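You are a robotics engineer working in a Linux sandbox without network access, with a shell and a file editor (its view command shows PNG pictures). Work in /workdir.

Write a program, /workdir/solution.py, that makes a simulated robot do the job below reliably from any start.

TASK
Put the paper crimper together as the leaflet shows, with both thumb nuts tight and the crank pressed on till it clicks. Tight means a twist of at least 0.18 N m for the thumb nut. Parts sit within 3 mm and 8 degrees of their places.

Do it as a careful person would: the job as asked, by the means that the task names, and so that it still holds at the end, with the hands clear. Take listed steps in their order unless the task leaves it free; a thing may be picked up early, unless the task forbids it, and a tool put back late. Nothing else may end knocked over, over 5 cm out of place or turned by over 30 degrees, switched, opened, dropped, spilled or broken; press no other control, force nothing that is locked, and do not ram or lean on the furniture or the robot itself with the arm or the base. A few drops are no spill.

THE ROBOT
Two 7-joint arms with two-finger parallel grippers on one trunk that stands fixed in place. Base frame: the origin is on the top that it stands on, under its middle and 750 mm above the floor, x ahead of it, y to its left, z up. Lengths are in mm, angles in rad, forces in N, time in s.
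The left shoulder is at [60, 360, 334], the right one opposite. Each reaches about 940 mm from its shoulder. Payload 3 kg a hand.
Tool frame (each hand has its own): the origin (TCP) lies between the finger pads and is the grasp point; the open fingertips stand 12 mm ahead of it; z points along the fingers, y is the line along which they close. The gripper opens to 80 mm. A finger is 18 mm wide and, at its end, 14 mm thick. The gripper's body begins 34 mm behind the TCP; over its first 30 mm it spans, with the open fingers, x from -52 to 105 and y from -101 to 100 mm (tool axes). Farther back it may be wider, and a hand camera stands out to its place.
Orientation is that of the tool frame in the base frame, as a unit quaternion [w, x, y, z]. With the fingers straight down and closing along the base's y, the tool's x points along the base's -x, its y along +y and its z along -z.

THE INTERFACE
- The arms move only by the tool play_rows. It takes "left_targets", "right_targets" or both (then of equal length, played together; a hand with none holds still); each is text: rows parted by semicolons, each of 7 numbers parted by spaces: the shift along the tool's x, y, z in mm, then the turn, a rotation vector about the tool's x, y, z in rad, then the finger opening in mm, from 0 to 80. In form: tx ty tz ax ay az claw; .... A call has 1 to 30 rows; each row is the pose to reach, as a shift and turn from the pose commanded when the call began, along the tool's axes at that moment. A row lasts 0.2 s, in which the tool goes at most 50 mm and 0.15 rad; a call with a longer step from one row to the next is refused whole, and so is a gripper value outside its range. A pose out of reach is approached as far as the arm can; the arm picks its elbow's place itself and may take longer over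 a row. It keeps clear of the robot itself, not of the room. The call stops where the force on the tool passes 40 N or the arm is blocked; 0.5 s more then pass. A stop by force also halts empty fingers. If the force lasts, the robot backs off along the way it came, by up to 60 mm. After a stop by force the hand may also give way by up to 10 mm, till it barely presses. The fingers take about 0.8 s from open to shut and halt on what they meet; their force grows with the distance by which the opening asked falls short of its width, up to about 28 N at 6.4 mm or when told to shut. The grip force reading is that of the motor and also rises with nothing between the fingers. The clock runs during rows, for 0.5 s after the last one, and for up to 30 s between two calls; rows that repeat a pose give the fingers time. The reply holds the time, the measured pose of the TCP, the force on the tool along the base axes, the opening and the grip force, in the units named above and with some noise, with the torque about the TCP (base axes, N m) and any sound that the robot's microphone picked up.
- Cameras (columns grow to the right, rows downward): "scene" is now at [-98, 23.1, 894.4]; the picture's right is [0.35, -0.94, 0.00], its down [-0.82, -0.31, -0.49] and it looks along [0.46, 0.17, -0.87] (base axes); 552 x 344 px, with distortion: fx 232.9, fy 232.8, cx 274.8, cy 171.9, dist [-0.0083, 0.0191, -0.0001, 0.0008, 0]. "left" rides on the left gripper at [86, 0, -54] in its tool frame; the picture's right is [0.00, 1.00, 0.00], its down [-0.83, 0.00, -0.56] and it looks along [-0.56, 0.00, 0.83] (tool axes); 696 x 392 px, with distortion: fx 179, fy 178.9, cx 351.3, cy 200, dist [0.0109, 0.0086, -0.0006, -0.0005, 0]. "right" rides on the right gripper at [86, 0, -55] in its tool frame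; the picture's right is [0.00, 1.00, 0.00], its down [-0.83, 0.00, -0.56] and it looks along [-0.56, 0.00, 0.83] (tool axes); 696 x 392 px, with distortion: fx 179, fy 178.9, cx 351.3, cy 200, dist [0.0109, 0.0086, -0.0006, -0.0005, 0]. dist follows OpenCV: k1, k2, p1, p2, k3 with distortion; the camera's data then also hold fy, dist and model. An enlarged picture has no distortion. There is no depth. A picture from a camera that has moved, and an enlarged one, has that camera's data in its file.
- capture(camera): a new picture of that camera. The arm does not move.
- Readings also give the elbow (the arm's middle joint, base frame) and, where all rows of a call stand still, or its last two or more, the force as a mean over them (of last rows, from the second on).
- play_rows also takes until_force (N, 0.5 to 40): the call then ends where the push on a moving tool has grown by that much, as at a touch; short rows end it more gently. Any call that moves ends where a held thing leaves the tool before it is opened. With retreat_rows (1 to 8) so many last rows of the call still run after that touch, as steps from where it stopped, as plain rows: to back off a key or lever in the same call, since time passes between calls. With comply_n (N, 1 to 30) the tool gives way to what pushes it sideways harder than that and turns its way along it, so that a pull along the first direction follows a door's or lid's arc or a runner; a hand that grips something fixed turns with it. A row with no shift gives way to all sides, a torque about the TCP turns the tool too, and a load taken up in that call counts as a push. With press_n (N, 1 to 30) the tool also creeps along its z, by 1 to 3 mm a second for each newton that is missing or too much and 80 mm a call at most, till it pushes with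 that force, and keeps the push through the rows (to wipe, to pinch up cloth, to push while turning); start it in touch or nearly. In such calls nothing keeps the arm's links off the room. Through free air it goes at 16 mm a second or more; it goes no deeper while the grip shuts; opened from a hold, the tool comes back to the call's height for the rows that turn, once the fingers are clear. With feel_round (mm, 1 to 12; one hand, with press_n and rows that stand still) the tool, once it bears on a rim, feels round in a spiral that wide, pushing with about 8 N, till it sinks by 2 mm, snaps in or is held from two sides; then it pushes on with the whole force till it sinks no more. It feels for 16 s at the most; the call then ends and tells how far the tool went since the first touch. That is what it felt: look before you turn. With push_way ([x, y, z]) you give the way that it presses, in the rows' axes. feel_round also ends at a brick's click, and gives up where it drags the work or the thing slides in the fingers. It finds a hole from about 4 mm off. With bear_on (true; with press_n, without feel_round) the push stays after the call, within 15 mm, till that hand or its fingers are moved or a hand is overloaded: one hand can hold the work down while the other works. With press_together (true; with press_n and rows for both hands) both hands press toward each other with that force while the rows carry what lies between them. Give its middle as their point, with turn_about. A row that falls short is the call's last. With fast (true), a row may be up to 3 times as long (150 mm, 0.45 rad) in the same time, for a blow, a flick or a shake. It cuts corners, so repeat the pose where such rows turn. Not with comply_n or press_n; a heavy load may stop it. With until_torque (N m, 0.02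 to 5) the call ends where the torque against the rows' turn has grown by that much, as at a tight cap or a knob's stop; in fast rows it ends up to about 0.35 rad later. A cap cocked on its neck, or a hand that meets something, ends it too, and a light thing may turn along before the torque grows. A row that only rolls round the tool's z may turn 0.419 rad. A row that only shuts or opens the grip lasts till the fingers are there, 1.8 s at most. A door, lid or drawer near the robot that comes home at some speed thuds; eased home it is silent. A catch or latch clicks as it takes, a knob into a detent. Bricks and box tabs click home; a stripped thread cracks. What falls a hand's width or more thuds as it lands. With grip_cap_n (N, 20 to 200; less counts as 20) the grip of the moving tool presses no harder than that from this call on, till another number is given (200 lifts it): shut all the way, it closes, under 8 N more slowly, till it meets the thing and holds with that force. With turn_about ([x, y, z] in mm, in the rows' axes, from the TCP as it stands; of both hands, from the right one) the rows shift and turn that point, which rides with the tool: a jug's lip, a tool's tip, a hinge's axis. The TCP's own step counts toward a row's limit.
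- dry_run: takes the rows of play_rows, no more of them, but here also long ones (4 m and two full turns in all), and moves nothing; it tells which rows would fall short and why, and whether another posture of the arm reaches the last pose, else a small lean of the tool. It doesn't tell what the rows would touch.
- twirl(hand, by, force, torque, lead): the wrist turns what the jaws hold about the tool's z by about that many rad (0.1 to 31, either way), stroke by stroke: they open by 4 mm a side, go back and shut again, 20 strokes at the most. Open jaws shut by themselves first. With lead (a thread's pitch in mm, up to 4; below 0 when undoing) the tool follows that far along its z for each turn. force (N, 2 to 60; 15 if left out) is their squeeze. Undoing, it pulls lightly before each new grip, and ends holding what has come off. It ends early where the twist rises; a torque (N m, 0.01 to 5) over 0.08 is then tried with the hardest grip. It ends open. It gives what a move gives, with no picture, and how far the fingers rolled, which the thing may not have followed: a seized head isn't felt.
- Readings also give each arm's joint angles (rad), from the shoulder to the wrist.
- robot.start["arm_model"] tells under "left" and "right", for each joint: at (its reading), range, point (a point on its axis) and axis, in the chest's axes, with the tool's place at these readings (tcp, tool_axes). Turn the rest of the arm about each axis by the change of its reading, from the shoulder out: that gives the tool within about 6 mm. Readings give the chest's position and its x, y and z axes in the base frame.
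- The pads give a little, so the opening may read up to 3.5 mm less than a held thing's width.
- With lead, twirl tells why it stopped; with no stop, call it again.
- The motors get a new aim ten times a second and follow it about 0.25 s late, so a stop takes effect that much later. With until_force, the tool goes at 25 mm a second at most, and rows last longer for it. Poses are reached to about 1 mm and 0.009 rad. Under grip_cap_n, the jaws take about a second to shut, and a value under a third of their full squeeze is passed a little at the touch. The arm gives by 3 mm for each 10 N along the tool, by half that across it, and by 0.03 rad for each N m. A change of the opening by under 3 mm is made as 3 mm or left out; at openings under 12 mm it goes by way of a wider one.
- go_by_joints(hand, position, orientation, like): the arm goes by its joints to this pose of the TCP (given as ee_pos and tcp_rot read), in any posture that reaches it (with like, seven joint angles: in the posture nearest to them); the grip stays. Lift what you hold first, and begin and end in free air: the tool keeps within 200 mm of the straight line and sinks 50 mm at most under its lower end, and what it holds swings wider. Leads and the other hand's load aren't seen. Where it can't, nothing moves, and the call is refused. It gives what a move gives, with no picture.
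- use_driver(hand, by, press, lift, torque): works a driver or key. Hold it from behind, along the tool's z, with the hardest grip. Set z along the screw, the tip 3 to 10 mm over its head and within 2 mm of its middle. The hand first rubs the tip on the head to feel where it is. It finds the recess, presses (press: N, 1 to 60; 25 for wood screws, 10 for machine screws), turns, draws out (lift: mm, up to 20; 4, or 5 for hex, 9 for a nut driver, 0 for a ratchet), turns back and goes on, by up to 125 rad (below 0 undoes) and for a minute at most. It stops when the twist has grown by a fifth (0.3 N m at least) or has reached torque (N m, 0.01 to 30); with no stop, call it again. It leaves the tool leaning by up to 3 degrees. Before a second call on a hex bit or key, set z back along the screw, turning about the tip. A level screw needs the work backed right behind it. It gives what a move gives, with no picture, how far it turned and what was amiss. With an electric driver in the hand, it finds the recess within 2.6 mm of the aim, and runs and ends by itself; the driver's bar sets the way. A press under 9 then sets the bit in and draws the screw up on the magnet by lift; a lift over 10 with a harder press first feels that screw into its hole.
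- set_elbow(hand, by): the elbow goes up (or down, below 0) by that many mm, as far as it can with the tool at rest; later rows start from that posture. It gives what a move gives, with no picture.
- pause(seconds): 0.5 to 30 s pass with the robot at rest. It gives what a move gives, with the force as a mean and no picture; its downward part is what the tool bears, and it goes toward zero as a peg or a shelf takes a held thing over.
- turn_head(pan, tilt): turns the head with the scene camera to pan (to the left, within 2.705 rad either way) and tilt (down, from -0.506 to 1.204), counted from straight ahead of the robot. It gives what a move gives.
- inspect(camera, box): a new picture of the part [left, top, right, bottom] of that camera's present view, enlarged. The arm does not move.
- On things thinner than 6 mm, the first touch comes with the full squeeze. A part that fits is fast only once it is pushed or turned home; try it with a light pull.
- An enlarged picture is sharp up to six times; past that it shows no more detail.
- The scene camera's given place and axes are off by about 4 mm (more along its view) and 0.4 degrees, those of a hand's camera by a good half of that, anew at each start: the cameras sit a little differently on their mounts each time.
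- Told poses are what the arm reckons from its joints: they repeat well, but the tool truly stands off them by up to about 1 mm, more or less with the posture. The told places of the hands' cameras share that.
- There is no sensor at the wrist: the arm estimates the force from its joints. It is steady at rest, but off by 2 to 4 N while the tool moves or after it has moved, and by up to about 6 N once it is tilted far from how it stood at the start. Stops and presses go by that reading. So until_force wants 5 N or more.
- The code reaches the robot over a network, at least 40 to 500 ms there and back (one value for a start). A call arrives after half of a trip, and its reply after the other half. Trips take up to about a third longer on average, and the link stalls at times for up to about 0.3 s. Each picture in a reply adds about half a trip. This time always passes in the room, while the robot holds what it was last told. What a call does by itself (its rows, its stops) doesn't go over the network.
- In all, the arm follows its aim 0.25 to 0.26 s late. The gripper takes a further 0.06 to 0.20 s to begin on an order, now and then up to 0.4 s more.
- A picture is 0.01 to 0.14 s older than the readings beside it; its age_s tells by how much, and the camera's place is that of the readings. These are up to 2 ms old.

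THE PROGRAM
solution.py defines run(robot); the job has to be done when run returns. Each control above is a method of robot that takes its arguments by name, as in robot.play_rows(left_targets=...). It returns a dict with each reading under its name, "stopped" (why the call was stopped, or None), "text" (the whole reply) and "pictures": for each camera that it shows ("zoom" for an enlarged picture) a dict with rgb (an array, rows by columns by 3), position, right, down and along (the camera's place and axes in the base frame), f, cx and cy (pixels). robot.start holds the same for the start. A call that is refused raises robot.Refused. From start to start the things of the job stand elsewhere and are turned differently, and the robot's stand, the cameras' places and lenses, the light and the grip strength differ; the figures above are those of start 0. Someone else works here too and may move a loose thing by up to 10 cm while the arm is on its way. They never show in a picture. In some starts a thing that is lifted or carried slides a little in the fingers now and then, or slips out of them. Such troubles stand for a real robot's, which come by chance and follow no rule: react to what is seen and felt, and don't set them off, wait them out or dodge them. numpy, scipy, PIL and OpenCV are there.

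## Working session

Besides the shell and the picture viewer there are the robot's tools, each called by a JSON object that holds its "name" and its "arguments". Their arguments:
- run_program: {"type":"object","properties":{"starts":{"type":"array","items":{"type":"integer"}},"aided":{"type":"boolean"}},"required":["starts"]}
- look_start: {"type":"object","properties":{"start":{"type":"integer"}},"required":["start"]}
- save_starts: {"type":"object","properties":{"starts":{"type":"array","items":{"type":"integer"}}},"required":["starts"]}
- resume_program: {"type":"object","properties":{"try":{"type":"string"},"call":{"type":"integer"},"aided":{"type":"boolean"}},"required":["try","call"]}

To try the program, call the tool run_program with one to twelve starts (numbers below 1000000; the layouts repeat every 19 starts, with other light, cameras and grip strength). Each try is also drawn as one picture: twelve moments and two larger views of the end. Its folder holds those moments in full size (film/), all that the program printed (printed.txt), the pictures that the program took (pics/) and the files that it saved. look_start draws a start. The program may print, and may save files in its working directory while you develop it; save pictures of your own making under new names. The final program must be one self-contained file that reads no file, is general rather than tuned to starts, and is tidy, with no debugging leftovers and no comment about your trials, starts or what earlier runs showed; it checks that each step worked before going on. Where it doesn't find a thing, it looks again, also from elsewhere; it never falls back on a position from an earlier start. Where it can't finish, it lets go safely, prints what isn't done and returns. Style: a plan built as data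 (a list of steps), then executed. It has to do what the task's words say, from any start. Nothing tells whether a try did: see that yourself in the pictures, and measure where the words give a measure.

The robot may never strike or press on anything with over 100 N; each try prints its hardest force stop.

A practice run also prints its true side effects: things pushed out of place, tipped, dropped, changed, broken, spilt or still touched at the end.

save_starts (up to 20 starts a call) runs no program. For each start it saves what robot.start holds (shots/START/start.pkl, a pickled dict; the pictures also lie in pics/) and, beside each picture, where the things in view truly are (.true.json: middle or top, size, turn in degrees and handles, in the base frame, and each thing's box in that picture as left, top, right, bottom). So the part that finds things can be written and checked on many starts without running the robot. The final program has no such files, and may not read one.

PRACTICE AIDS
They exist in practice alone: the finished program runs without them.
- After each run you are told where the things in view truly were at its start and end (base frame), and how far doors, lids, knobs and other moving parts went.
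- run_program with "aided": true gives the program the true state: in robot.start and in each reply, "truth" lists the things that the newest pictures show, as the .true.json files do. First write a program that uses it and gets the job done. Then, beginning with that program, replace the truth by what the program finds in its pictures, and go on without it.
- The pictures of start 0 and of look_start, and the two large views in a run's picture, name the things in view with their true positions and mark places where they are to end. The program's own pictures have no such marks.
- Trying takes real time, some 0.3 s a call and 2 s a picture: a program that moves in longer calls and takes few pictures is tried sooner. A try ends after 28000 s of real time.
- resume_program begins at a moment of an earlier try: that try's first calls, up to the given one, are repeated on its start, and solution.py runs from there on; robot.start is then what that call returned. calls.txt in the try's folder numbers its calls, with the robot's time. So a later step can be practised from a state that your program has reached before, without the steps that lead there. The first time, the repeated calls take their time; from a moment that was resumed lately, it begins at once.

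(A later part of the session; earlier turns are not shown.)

View /workdir/dev/all0.png

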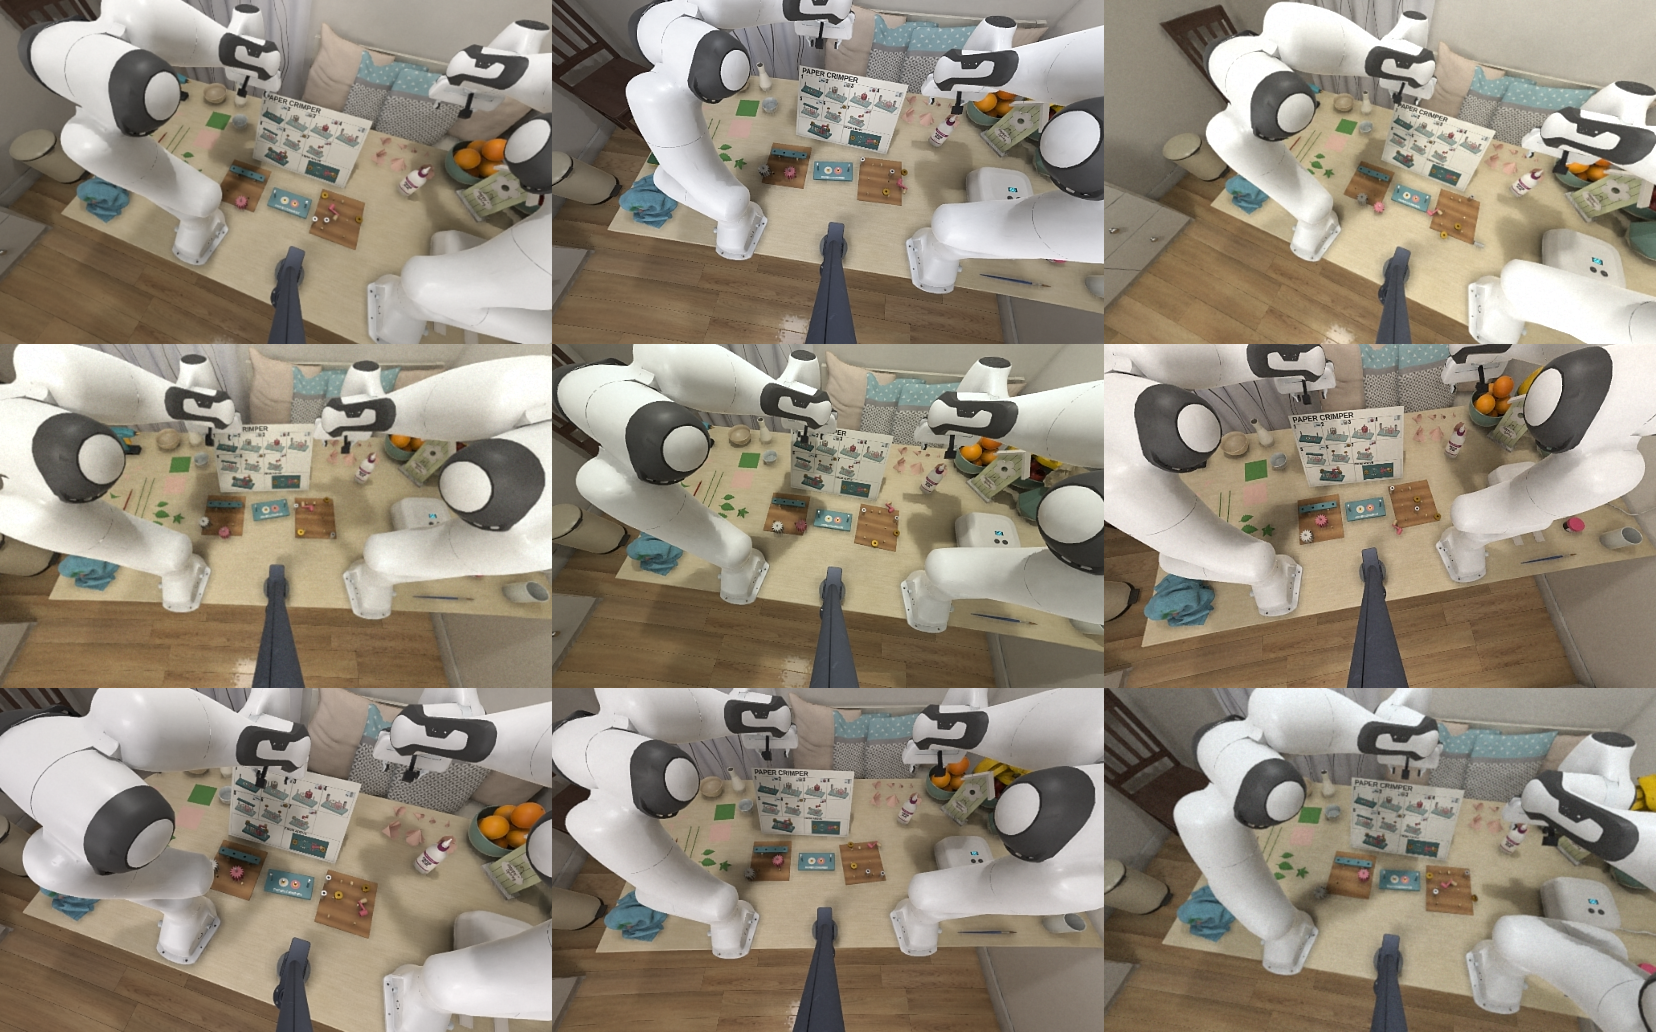

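```bash
cd /workdir; cat > solution.py <<'EOF'
import numpy as np
def proj(p, X):
    d=np.array(X,float)-p['position']
    z=d@p['along']
    return p['cx']+p['f']*(d@p['right'])/z, p['cy']+p['f']*(d@p['down'])/z
def run(robot):
    p=robot.start['pictures']['scene']
    print(robot.start['truth'])
    for box in ([238,60,362,158],[240,70,302,112],[298,72,360,114],[240,102,302,144],[295,110,357,156]):
        r=robot.inspect(camera='scene',box=box)
        z=r['pictures']['zoom']
        print({k:(v if k!='rgb' else v.shape) for k,v in z.items()})
    for X in ([311,44,30],[300,250,20],[310,-160,10]):
        u,v=proj(p,X)
        r=robot.inspect(camera='scene',box=[int(u-46),int(v-29),int(u+46),int(v+29)])
        z=r['pictures']['zoom']
        print({k:(v if k!='rgb' else v.shape) for k,v in z.items()})
    print(r['text'])
EOF
```

```text
(no output)
```

{"name": "run_program", "arguments": {"starts": [1], "aided": true}}

```text
start 1: the program ran to its end; ended at 4 s after 8 calls; force stops 0; side effects: none; picture: runs/002_start1/film.png
truly, at the start (base frame, mm): crimper base middle [311.0, 44.0, 38.0], turned -84.0 degrees; idler roller middle [265.0, 329.0, 30.0], turned 91.0 degrees; drive roller middle [269.0, 218.0, 38.0], turned -41.0 degrees; spacer sleeve middle [368.0, -73.0, 26.0], turned -91.0 degrees; spacer sleeve middle [330.0, -198.0, 26.0], turned 19.0 degrees; bridge plate middle [360.0, 245.0, 22.0], turned -90.0 degrees; thumb nut middle [248.0, -182.0, 13.0], turned 157.0 degrees; thumb nut middle [350.0, -256.0, 8.0], turned -166.0 degrees; crank middle [282.0, -246.0, 13.0], turned -113.0 degrees; glue nozzle middle [530.0, -395.0, 169.0], turned to 120.0 degrees (shut 0.0, open 120.0); glue bottle collar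 middle [530.0, -395.0, 150.0], turned -128.0 degrees; glue bottle middle [530.0, -395.0, 78.0], turned -128.0 degrees; narrow three-petal cone middle [650.0, -360.0, 27.0], its own corners [[624.0, -332.0, 2.0], [638.0, -398.0, 2.0], [675.0, -388.0, 2.0], [680.0, -333.0, 1.0]], 67% lying open; flattened three-petal cone middle [650.0, -260.0, 12.0], its own corners [[642.0, -239.0, 1.0], [615.0, -288.0, 0.0], [701.0, -304.0, 5.0], [647.0, -238.0, 3.0]], 64% lying open; wide three-petal cone middle [650.0, -460.0, 18.0], its own corners [[614.0, -426.0, 16.0], [622.0, -500.0, 9.0], [641.0, -499.0, 30.0], [675.0, -454.0, 3.0]], 52% lying open; crimper leaflet middle [546.0, 21.0, 133.0], turned -96.0 degrees
truly, at the end (base frame, mm): crimper base middle [311.0, 44.0, 38.0], turned -84.0 degrees; idler roller middle [265.0, 329.0, 30.0], turned 91.0 degrees; drive roller middle [269.0, 218.0, 38.0], turned -41.0 degrees; spacer sleeve middle [368.0, -73.0, 26.0], turned -91.0 degrees; spacer sleeve middle [330.0, -198.0, 26.0], turned 19.0 degrees; bridge plate middle [360.0, 245.0, 22.0], turned -90.0 degrees; thumb nut middle [248.0, -182.0, 13.0], turned 157.0 degrees; thumb nut middle [350.0, -256.0, 8.0], turned -166.0 degrees; crank middle [282.0, -246.0, 13.0], turned -113.0 degrees; glue nozzle middle [530.0, -395.0, 169.0], turned to 120.0 degrees (shut 0.0, open 120.0); glue bottle collar middle [530.0, -395.0, 150.0], turned -128.0 degrees; glue bottle middle [530.0, -395.0, 78.0], turned -128.0 degrees; narrow three-petal cone middle [650.0, -360.0, 27.0], its own corners [[624.0, -332.0, 2.0], [638.0, -398.0, 2.0], [675.0, -388.0, 2.0], [680.0, -333.0, 1.0]], 67% lying open; flattened three-petal cone middle [650.0, -260.0, 12.0], its own corners [[642.0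, -239.0, 1.0], [615.0, -288.0, 0.0], [701.0, -304.0, 5.0], [647.0, -238.0, 3.0]], 64% lying open; wide three-petal cone middle [650.0, -460.0, 18.0], its own corners [[614.0, -426.0, 16.0], [622.0, -500.0, 9.0], [641.0, -499.0, 30.0], [675.0, -454.0, 3.0]], 52% lying open; crimper leaflet middle [546.0, 21.0, 133.0], turned -96.0 degrees
truly, parts that move: glue nozzle turns from 0 (shut) to 120 (open) degrees: 120 at the start, 120 to 120 on the way, 120 at the end
entre': [650.0, -460.0, 18.0], 'corners': [[676.0, -455.0, 4.0], [614.0, -426.0, 16.0], [614.0, -482.0, 0.0], [636.0, -504.0, 26.0]], 'top_z': 67.0, 'own_corners': [[614.0, -426.0, 16.0], [622.0, -500.0, 9.0], [641.0, -499.0, 30.0], [675.0, -454.0, 3.0]], 'lies_open': 0.52}, {'name': 'crimper leaflet', 'centre': [546.0, 21.0, 133.0], 'size': [420.0, 193.0, 265.0], 'yaw': -96.0, 'tilt': 0, 'foot_top_z': [0.0, 265.0]}]
{'position': array([-99.7,   9.3, 889.7]), 'right': array([ 0.1529, -0.9882,  0.    ]), 'down': array([-0.8966, -0.1387, -0.4206]), 'along': array([ 0.4157,  0.0643, -0.9072]), 'f': 807.0, 'cx': 187.1, 'cy': 395.6, 'age_s': 0.016, 'rgb': (347, 552, 3)}
{'position': array([-99.7,   9.3, 889.7]), 'right': array([ 0.1529, -0.9882,  0.    ]), 'down': array([-0.8966, -0.1387, -0.4206]), 'along': array([ 0.4157,  0.0643, -0.9072]), 'f': 1880.3, 'cx': 307.7, 'cy': 839.9, 'age_s': 0.034, 'rgb': (347, 552, 3)}
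{'position': array([-99.7,   9.3, 889.7]), 'right': array([ 0.1529, -0.9882,  0.    ]), 'down': array([-0.8966, -0.1387, -0.4206]), 'along': array([ 0.4157,  0.0643, -0.9072]), 'f': 1883.9, 'cx': -170.8, 'cy': 824.3, 'age_s': 0.042, 'rgb': (347, 552, 3)}
{'position': array([-99.7,   9.3, 889.7]), 'right': array([ 0.1529, -0.9882,  0.    ]), 'down': array([-0.8966, -0.1387, -0.4206]), 'along': array([ 0.4157,  0.0643, -0.9072]), 'f': 1880.3, 'cx': 307.7, 'cy': 576.1, 'age_s': 0.027, 'rgb': (347, 552, 3)}
{'position': array([-99.7,   9.3, 889.7]), 'right': array([ 0.1529, -0.9882,  0.    ]), 'down': array([-0.8966, -0.1387, -0.4206]), 'along': array([ 0.4157,  0.0643, -0.9072]), 'f': 1719.5, 'cx': -109.5, 'cy': 466.3, 'age_s': 0.042, 'rgb': (347, 552, 3)}
{'position': array([-99.7,   9.3, 889.7]), 'right': array([ 0.1529, -0.9882,  0.    ]), 'down': array([-0.8966, -0.1387, -0.4206]), 'along': array([ 0.4157,  0.0643, -0.9072]), 'f': 1364.7, 'cx': 239.2, 'cy': 190.5, 'age_s': 0.016, 'rgb': (347, 552, 3)}
{'position': array([-99.7,   9.3, 889.7]), 'right': array([ 0.1529, -0.9882,  0.    ]), 'down': array([-0.8966, -0.1387, -0.4206]), 'along': array([ 0.4157,  0.0643, -0.9072]), 'f': 1362.8, 'cx': 525.7, 'cy': 214.2, 'age_s': 0.035, 'rgb': (347, 552, 3)}
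{'position': array([-99.7,   9.3, 889.7]), 'right': array([ 0.1529, -0.9882,  0.    ]), 'down': array([-0.8966, -0.1387, -0.4206]), 'along': array([ 0.4157,  0.0643, -0.9072]), 'f': 1364.7, 'cx': -47.7, 'cy': 136.7, 'age_s': 0.026, 'rgb': (347, 552, 3)}
5.97 times; it has an f, cx and cy of its own
```

```bash
cd /workdir; ls runs/002_start1 runs/002_start1/pics; cat runs/002_start1/calls.txt; cat > dev/mont.py <<'EOF'
import sys
from PIL import Image
def mont(files,out,cols=2,scale=1.0):
    ims=[Image.open(f).convert('RGB') for f in files]
    if scale!=1: ims=[i.resize((int(i.width*scale),int(i.height*scale)),Image.LANCZOS) for i in ims]
    w=max(i.width for i in ims);h=max(i.height for i in ims)
    rows=(len(ims)+cols-1)//cols
    W=Image.new('RGB',(w*cols,h*rows))
    for k,i in enumerate(ims): W.paste(i,((k%cols)*w,(k//cols)*h))
    W.save(out)
if __name__=='__main__':
    mont(sys.argv[4:],sys.argv[1],int(sys.argv[2]),float(sys.argv[3]))
EOF
f=($(ls runs/002_start1/pics/*zoom*.png)); python3 dev/mont.py dev/m1.png 2 1.4 ${f[@]:1:4};  python3 dev/mont.py dev/m2.png 2 1.4 ${f[0]} ${f[@]:5:3}
```

```text
runs/002_start1:
calls.txt
film
film.png
pics
printed.txt
solution.py

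runs/002_start1/pics:
000_left.json
000_left.png
000_right.json
000_right.png
000_scene.json
000_scene.png
001_zoom.json
001_zoom.png
002_zoom.json
002_zoom.png
003_zoom.json
003_zoom.png
004_zoom.json
004_zoom.png
005_zoom.json
005_zoom.png
006_zoom.json
006_zoom.png
007_zoom.json
007_zoom.png
008_zoom.json
008_zoom.png
1 0.2 s inspect
2 0.7 s inspect
3 1.1 s inspect
4 1.5 s inspect
5 2.0 s inspect
6 2.4 s inspect
7 2.8 s inspect
8 3.2 s inspect
```

View /workdir/dev/m1.png

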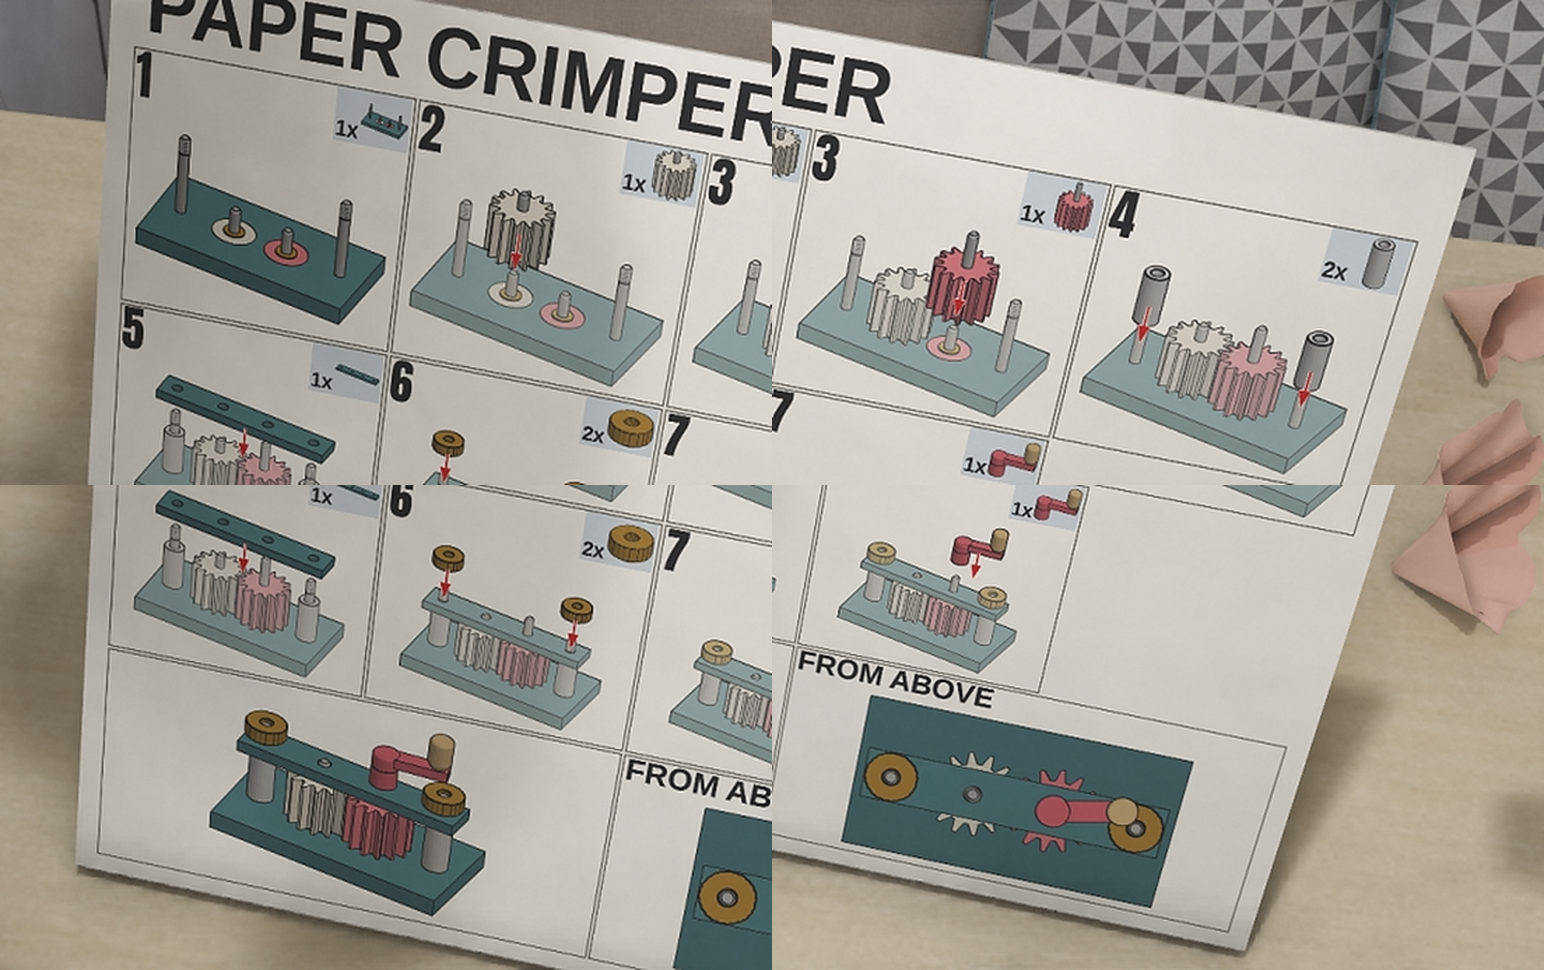

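View /workdir/dev/m2.png

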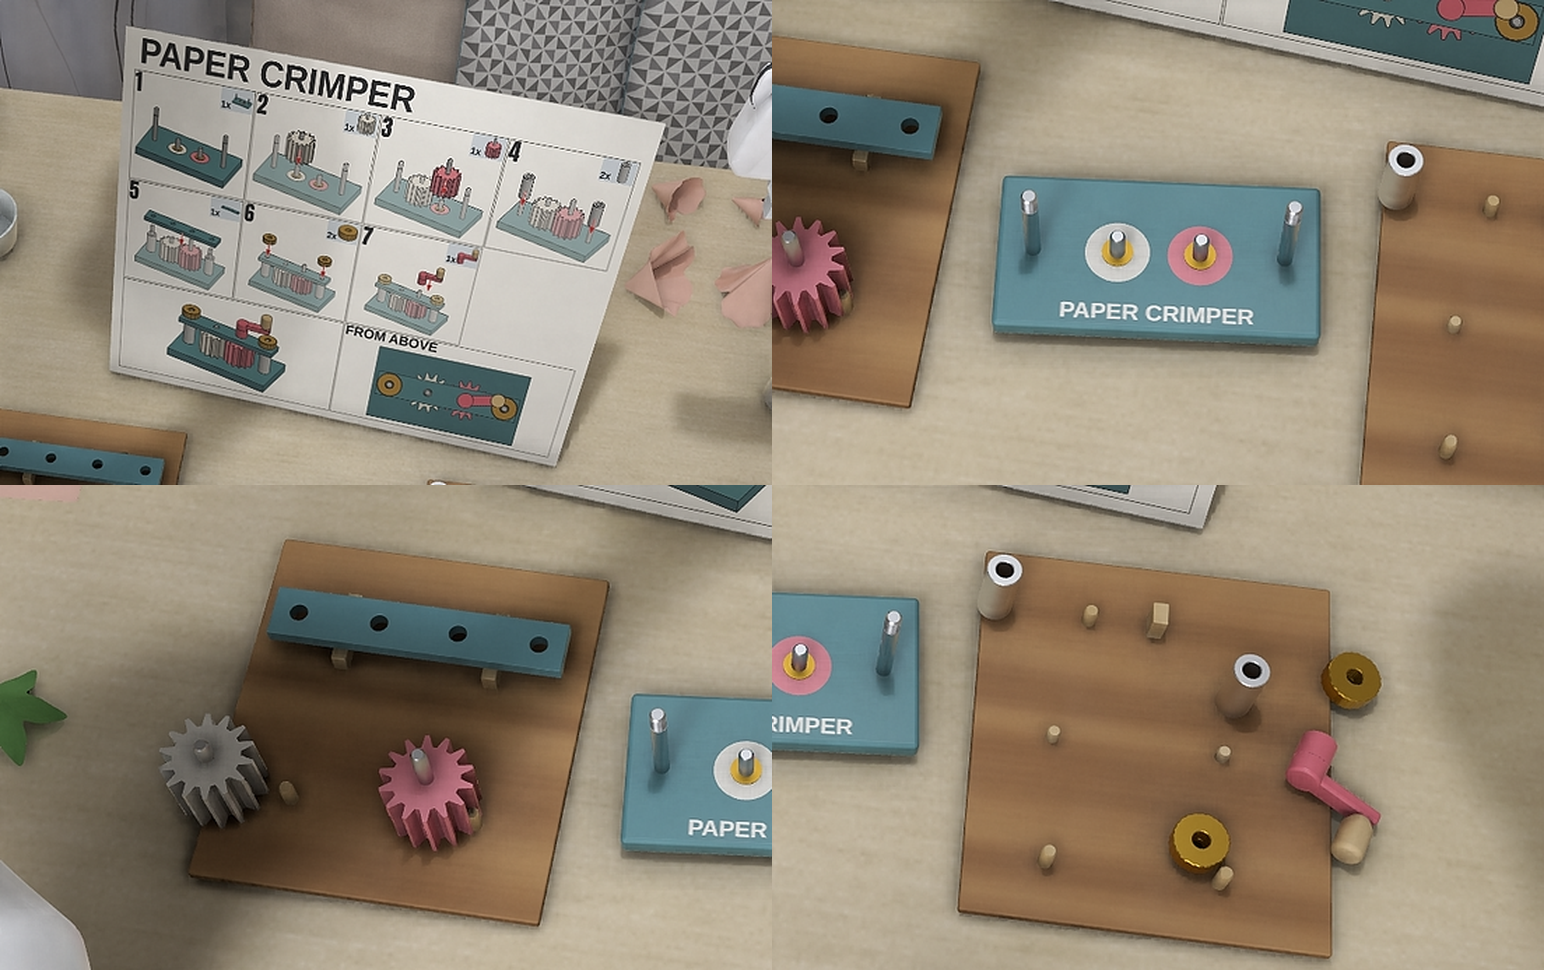

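```bash
cd /workdir; cat > dev/lib0.py <<'EOF'
import numpy as np, pickle, time
from scipy.spatial.transform import Rotation as Rot
np.set_printoptions(precision=2,suppress=True,linewidth=200)
def quatR(q): return Rot.from_quat([q[1],q[2],q[3],q[0]]).as_matrix()
def Rquat(R):
    q=Rot.from_matrix(R).as_quat(); return [q[3],q[0],q[1],q[2]]
def down(yaw=0,pitch=0):
    # yaw about base z; pitch about tool y
    return Rot.from_euler('z',yaw,degrees=True).as_matrix()@np.diag([-1.,1,-1])@Rot.from_euler('y',pitch,degrees=True).as_matrix()
def proj(p, X):
    d=np.array(X,float)-p['position']
    z=d@p['along']
    return np.array([p['cx']+p['f']*(d@p['right'])/z, p['cy']+p['f']*(d@p['down'])/z])
class Arm:
    def __init__(s,robot,side):
        s.r=robot;s.side=side;s.last=robot.start;s.w=80
        s.sync()
    def meas(s): return np.array(s.last[s.side+'_ee_pos'],float),quatR(s.last[s.side+'_tcp_rot'])
    def sync(s): s.p,s.R=s.meas()
    def move(s,p=None,R=None,w=None,step=45,hold=0,**kw):
        p=s.p if p is None else np.array(p,float); R=s.R if R is None else R
        w=s.w if w is None else w
        while True:
            d=s.R.T@(p-s.p); rv=Rot.from_matrix(s.R.T@R).as_rotvec()
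            n=max(1,int(np.ceil(max(np.linalg.norm(d)/step,np.linalg.norm(rv)/0.14))))
            m=min(n,30-hold)
            rows=[np.r_[d*k/n,rv*k/n,w] for k in range(1,m+1)]
            rows+= [rows[-1]]*hold
            t0=time.time()
            s.last=s.r.play_rows(**{s.side+'_targets':';'.join(' '.join('%.4f'%v for v in r) for r in rows)},**kw)
            s.p=s.p+s.R@d*m/n; s.R=s.R@Rot.from_rotvec(rv*m/n).as_matrix(); s.w=w
            mp,mR=s.meas()
            print(s.side,'move',s.p,'err',mp-s.p,np.degrees(Rot.from_matrix(mR@s.R.T).as_rotvec()),'F',s.last[s.side+'_ft_force'],'w',s.last[s.side+'_width'],'stop',s.last['stopped'],'t',s.last['clock'],list(s.last['pictures']),'%.1f'%(time.time()-t0))
            if s.last['stopped']: s.sync(); break
            if m==n: break
        return s.last
    def cam(s):
        p,R=s.meas()
        return dict(position=p+R@[86,0,-54.5],right=R@[0,1,0],down=R@[-.8267,0,-.5626],along=R@[-.5626,0,.8267],f=179,cx=351.3,cy=200)
    def zoom(s,X,mag=6):
        u,v=proj(s.cam(),X); w=348/mag;h=196/mag
        u=np.clip(u,w,696-w);v=np.clip(v,h,392-h)
        s.last2=s.r.inspect(camera=s.side,box=[int(u-w),int(v-h),int(u+w),int(v+h)])
        return s.last2['pictures']['zoom']
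    def aim(s,X,dist,yaw,pitch,**kw):
        R=down(yaw,pitch)
        c=np.array(X,float)-dist*(R@[-.5626,0,.8267])
        return s.move(c-R@[86,0,-54.5],R,**kw)
EOF
cat dev/lib0.py > solution.py; cat >> solution.py <<'EOF'
def run(robot):
    L=Arm(robot,'left');Rr=Arm(robot,'right')
    L.move(L.p+[0,0,30]); print(L.last['text']); print(L.last.keys())
    Rr.move([Rr.p[0],Rr.p[1],330])
    L.move([350,250,330],down())
    Rr.move([350,-250,330],down())
    L.aim([269,218,60],170,0,0)
    L.zoom([269,218,55],5); L.zoom([360,245,26],2.5);L.zoom([265,329,40],4)
    L.aim([269,218,60],170,-70,0)
    L.zoom([269,218,55],5)
    L.move(L.p+[0,0,60])
    L.aim([311,44,40],180,0,0)
    L.zoom([311,44,30],2.5); L.zoom([311,24,25],6); L.zoom([305,104,55],6);
    L.move([350,250,250],down())
    Rr.aim([282,-246,15],150,0,0)
    print(Rr.last['text'])
    Rr.zoom([282,-246,15],5);Rr.zoom([248,-182,15],6);Rr.zoom([330,-198,30],6);Rr.zoom([350,-256,10],6)
    Rr.aim([282,-246,15],150,150,0)
    Rr.zoom([282,-246,15],5)
    print(Rr.last['text'])
    print(robot.dry_run(right_targets='0 0 0 0 0.7 0 80; 0 0 60 0 0.7 0 80')['text'])
EOF
```

```text
(no output)
```

{"name": "run_program", "arguments": {"starts": [1], "aided": true}}

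```text
start 1: the program ran to its end; ended at 32 s after 24 calls; force stops 0; side effects: none; picture: runs/003_start1/film.png
truly, at the start (base frame, mm): crimper base middle [311.0, 44.0, 38.0], turned -84.0 degrees; idler roller middle [265.0, 329.0, 30.0], turned 91.0 degrees; drive roller middle [269.0, 218.0, 38.0], turned -41.0 degrees; spacer sleeve middle [368.0, -73.0, 26.0], turned -91.0 degrees; spacer sleeve middle [330.0, -198.0, 26.0], turned 19.0 degrees; bridge plate middle [360.0, 245.0, 22.0], turned -90.0 degrees; thumb nut middle [248.0, -182.0, 13.0], turned 157.0 degrees; thumb nut middle [350.0, -256.0, 8.0], turned -166.0 degrees; crank middle [282.0, -246.0, 13.0], turned -113.0 degrees; glue nozzle middle [530.0, -395.0, 169.0], turned to 120.0 degrees (shut 0.0, open 120.0); glue bottle collar middle [530.0, -395.0, 150.0], turned -128.0 degrees; glue bottle middle [530.0, -395.0, 78.0], turned -128.0 degrees; narrow three-petal cone middle [650.0, -360.0, 27.0], its own corners [[624.0, -332.0, 2.0], [638.0, -398.0, 2.0], [675.0, -388.0, 2.0], [680.0, -333.0, 1.0]], 67% lying open; flattened three-petal cone middle [650.0, -260.0, 12.0], its own corners [[642.0, -239.0, 1.0], [615.0, -288.0, 0.0], [701.0, -304.0, 5.0], [647.0, -238.0, 3.0]], 64% lying open; wide three-petal cone middle [650.0, -460.0, 18.0], its own corners [[614.0, -426.0, 16.0], [622.0, -500.0, 9.0], [641.0, -499.0, 30.0], [675.0, -454.0, 3.0]], 52% lying open; crimper leaflet middle [546.0, 21.0, 133.0], turned -96.0 degrees
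truly, at the end (base frame, mm): crimper base middle [311.0, 44.0, 38.0], turned -84.0 degrees; spacer sleeve middle [368.0, -73.0, 26.0], turned -91.0 degrees; spacer sleeve middle [330.0, -198.0, 26.0], turned 19.0 degrees; bridge plate middle [360.0, 245.0, 22.0], turned -90.0 degrees; thumb nut middle [248.0, -182.0, 13.0], turned 157.0 degrees; thumb nut middle [350.0, -256.0, 8.0], turned -166.0 degrees; crank middle [282.0, -246.0, 13.0], turned -113.0 degrees; fittings board middle [302.0, -159.0, 12.0], turned -89.0 degrees; roller board middle [315.0, 245.0, 11.0], turned -90.0 degrees; glue bottle middle [530.0, -395.0, 78.0], turned -128.0 degrees; glue bottle collar middle [530.0, -395.0, 150.0], turned -128.0 degrees; glue nozzle middle [530.0, -395.0, 169.0], turned to 120.0 degrees (shut 0.0, open 120.0); crimper leaflet middle [546.0, 21.0, 133.0], turned -96.0 degrees; thirty second key middle [257.0, -609.0, 99.0], slid to -0.0 (shut 0.0, open 2.0); nail lamp middle [299.0, -614.0, 50.0], turned -90.0 degrees; flattened three-petal cone middle [650.0, -260.0, 12.0], its own corners [[642.0, -239.0, 1.0], [615.0, -288.0, 0.0], [701.0, -304.0, 5.0], [647.0, -238.0, 3.0]], 64% lying open
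truly, parts that move: glue nozzle turns from 0 (shut) to 120 (open) degrees: 120 at the start, 120 to 120 on the way, 120 at the end; thirty second key slides from 0 (shut) to 2 (open) mm: -0 at the start, -0 to -0 on the way, -0 at the end
rr [10.8   2.04 19.26] [ 0.1   0.35 -0.05] F [0.3, 0.8, 0.2] w 80.0 stop None t 16.8 [] 1.5
left move [295.73  44.   134.31] err [10.37  1.7  17.99] [0.34 0.23 0.  ] F [0.4, -0.2, 1.8] w 80.0 stop None t 20.1 [] 4.5
left move [350. 250. 250.] err [11.5  1.6 18.5] [-0.    0.23 -0.23] F [-0.8, 2.4, -1.4] w 80.0 stop None t 23.6 [] 3.2
right move [ 283.61 -246.     84.5 ] err [ 0.59 -0.2   0.2 ] [-0.11  0.   -0.11] F [0.8, 1.0, 0.5] w 80.0 stop None t 26.8 [] 5.4
clock: 26.8
left_ee_pos: [361.6, 251.4, 268.5]
left_tcp_rot: [-0.002, 0.002, 1.0, 0.001]
left_ft_force: [-0.3, 1.9, -0.6]
left_torque: [-0.11, -0.13, -0.21]
left_width: 80.0
left_gripper_force: 0.0
left_joint angles: [-0.642, -1.075, 0.962, 2.782, 0.843, 1.302, -0.34]
left_elbow: [-104.0, 153.0, 525.8]
right_ee_pos: [284.2, -246.2, 84.7]
right_tcp_rot: [0.0, 0.001, 1.0, -0.001]
right_ft_force: [0.8, 1.0, 0.5]
right_torque: [-0.09, 0.06, 0.0]
right_width: 80.0
right_gripper_force: 0.0
right_joint angles: [-0.567, -1.018, 1.642, 3.033, 1.574, 1.014, -0.438]
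right_elbow: [-125.1, -144.8, 494.9]
right joints allow a turn about the tool's z of: [2.443, -3.142]
chest position: [0.3, 0.1, 333.9]
chest axes: [[1.0, 0.0, 0.0], [0.0, 1.0, 0.0], [0.0, 0.0, 1.0]]
head pan, tilt: [0.154, 1.136]
right move [ 280.61 -245.19   84.5 ] err [ 3.19 -0.11 -0.3 ] [ -0.15  -0.09 -86.66] F [-0.4, 0.9, 0.3] w 80.0 stop None t 31.3 [] 3.8
clock: 31.3
left_ee_pos: [361.5, 251.4, 268.5]
left_tcp_rot: [-0.002, 0.002, 1.0, 0.001]
left_ft_force: [-0.4, 1.9, -1.0]
left_torque: [-0.1, -0.16, -0.21]
left_width: 80.0
left_gripper_force: 0.0
left_joint angles: [-0.642, -1.075, 0.962, 2.782, 0.843, 1.302, -0.342]
left_elbow: [-104.0, 153.0, 525.8]
right_ee_pos: [283.8, -245.3, 84.2]
right_tcp_rot: [-0.001, -0.525, 0.851, -0.001]
right_ft_force: [-0.4, 0.9, 0.3]
right_torque: [-0.1, -0.01, -0.02]
right_width: 80.0
right_gripper_force: 0.0
right_joint angles: [-0.557, -1.105, 1.663, 3.032, 1.606, 1.098, -1.539]
right_elbow: [-138.9, -138.9, 468.9]
right hand out of reach, approached as far as the arm can: row 9 (row 9: joint 4 at its end (1 is at the shoulder); short by 3.0 mm and 0.14 rad)
right joints allow a turn about the tool's z of: [3.491, -2.094]
chest position: [0.3, 0.1, 333.9]
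chest axes: [[1.0, 0.0, 0.0], [0.0, 1.0, 0.0], [0.0, 0.0, 1.0]]
head pan, tilt: [0.154, 1.136]
right hand would fall short: row 2 (row 2: the arm would meet the robot's body; short by 50.0 mm and 0.0 rad; another posture of the arm reaches the last pose)
```

```bash
cd /workdir; grep -v "^left_\|^right_\|^chest" runs/003_start1/printed.txt | cut -c1-260 | head -40; ls runs/003_start1/pics | grep png | tr '\n' ' '; ls runs/003_start1/film
```

```text
left move [671.6 135.6 357.3] err [0.2 0.1 0.7] [0. 0. 0.] F [1.5, -0.9, -1.2] w 80.0 stop None t 1.4 [] 1.3
clock: 1.4
left joints allow a turn about the tool's z of: [4.189, -1.745]
head pan, tilt: [0.154, 1.136]
dict_keys(['stopped', 'text', 'clock', 'left_ee_pos', 'left_tcp_rot', 'left_ft_force', 'left_torque', 'left_width', 'left_gripper_force', 'left_joint angles', 'left_elbow', 'right_ee_pos', 'right_tcp_rot', 'right_ft_force', 'right_torque', 'right_width', 'righ
right move [ 526.5 -326.4  330. ] err [-0.6 -0.2  0.4] [-0.   -0.11  0.11] F [1.0, 2.6, -0.3] w 80.0 stop None t 2.5 [] 1.2
left move [350. 250. 330.] err [ 0.7 -0.8  0.6] [ 0.11 -0.   -0.11] F [0.9, -0.7, -0.7] w 80.0 stop None t 5.7 [] 3.0
right move [ 350. -250.  330.] err [ 0.1 -0.6 -0.3] [-0.11 -0.23 -0.11] F [0.5, 0.0, 1.4] w 80.0 stop None t 7.5 [] 2.8
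left move [259.36 218.   146.04] err [11.64  1.5  19.06] [-0.    0.34 -0.  ] F [-1.6, 1.0, 0.7] w 80.0 stop None t 11.2 [] 3.8
left move [265.7  227.06 146.04] err [11.5   1.34 19.16] [ 0.26  0.38 -0.3 ] F [-1.9, 1.0, 0.1] w 80.0 stop None t 15.2 [] 2.8
left move [265.7  227.06 206.04] err [10.8   2.04 19.26] [ 0.1   0.35 -0.05] F [0.3, 0.8, 0.2] w 80.0 stop None t 16.8 [] 1.5
left move [295.73  44.   134.31] err [10.37  1.7  17.99] [0.34 0.23 0.  ] F [0.4, -0.2, 1.8] w 80.0 stop None t 20.1 [] 4.5
left move [350. 250. 250.] err [11.5  1.6 18.5] [-0.    0.23 -0.23] F [-0.8, 2.4, -1.4] w 80.0 stop None t 23.6 [] 3.2
right move [ 283.61 -246.     84.5 ] err [ 0.59 -0.2   0.2 ] [-0.11  0.   -0.11] F [0.8, 1.0, 0.5] w 80.0 stop None t 26.8 [] 5.4
clock: 26.8
right joints allow a turn about the tool's z of: [2.443, -3.142]
head pan, tilt: [0.154, 1.136]
right move [ 280.61 -245.19   84.5 ] err [ 3.19 -0.11 -0.3 ] [ -0.15  -0.09 -86.66] F [-0.4, 0.9, 0.3] w 80.0 stop None t 31.3 [] 3.8
clock: 31.3
right hand out of reach, approached as far as the arm can: row 9 (row 9: joint 4 at its end (1 is at the shoulder); short by 3.0 mm and 0.14 rad)
right joints allow a turn about the tool's z of: [3.491, -2.094]
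head pan, tilt: [0.154, 1.136]
right hand would fall short: row 2 (row 2: the arm would meet the robot's body; short by 50.0 mm and 0.0 rad; another posture of the arm reaches the last pose)
000_left.png 000_right.png 000_scene.png 008_zoom.png 009_zoom.png 010_zoom.png 012_zoom.png 016_zoom.png 017_zoom.png 018_zoom.png 022_zoom.png 023_zoom.png 024_zoom.png 025_zoom.png 028_zoom.png 00_0s.png
01_6s.png
02_6s.png
03_11s.png
04_11s.png
05_17s.png
06_17s.png
07_24s.png
08_24s.png
09_31s.png
10_31s.png
11_32s.png
```

View /workdir/runs/003_start1/film.png

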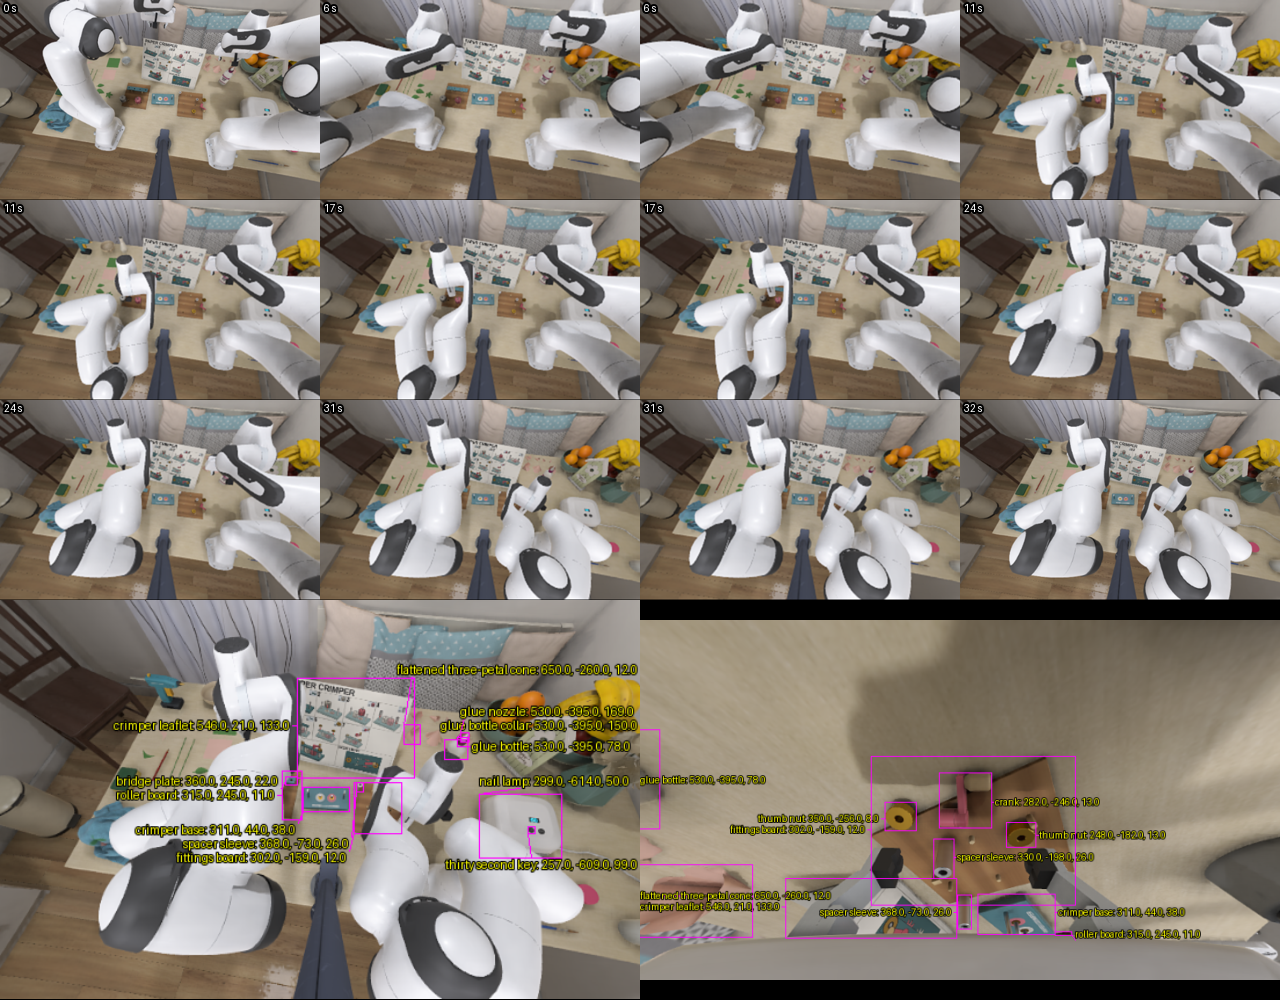

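```bash
cd /workdir; P=runs/003_start1/pics; python3 dev/mont.py dev/m1.png 2 1.1 $P/008_zoom.png $P/009_zoom.png $P/010_zoom.png $P/012_zoom.png $P/016_zoom.png $P/017_zoom.png;  python3 dev/mont.py dev/m2.png 2 1.1 $P/018_zoom.png $P/022_zoom.png $P/023_zoom.png $P/024_zoom.png $P/025_zoom.png $P/028_zoom.png; cat $P/022_zoom.json
```

```text
{"position": [199.4, -246.3, 139.2], "right": [0.0007, 1.0, -0.0006], "down": [0.8268, -0.0003, 0.5625], "along": [0.5625, -0.0009, -0.8268], "f": 893.9, "cx": 346.9, "cy": 199.7, "age_s": 0.037}
```

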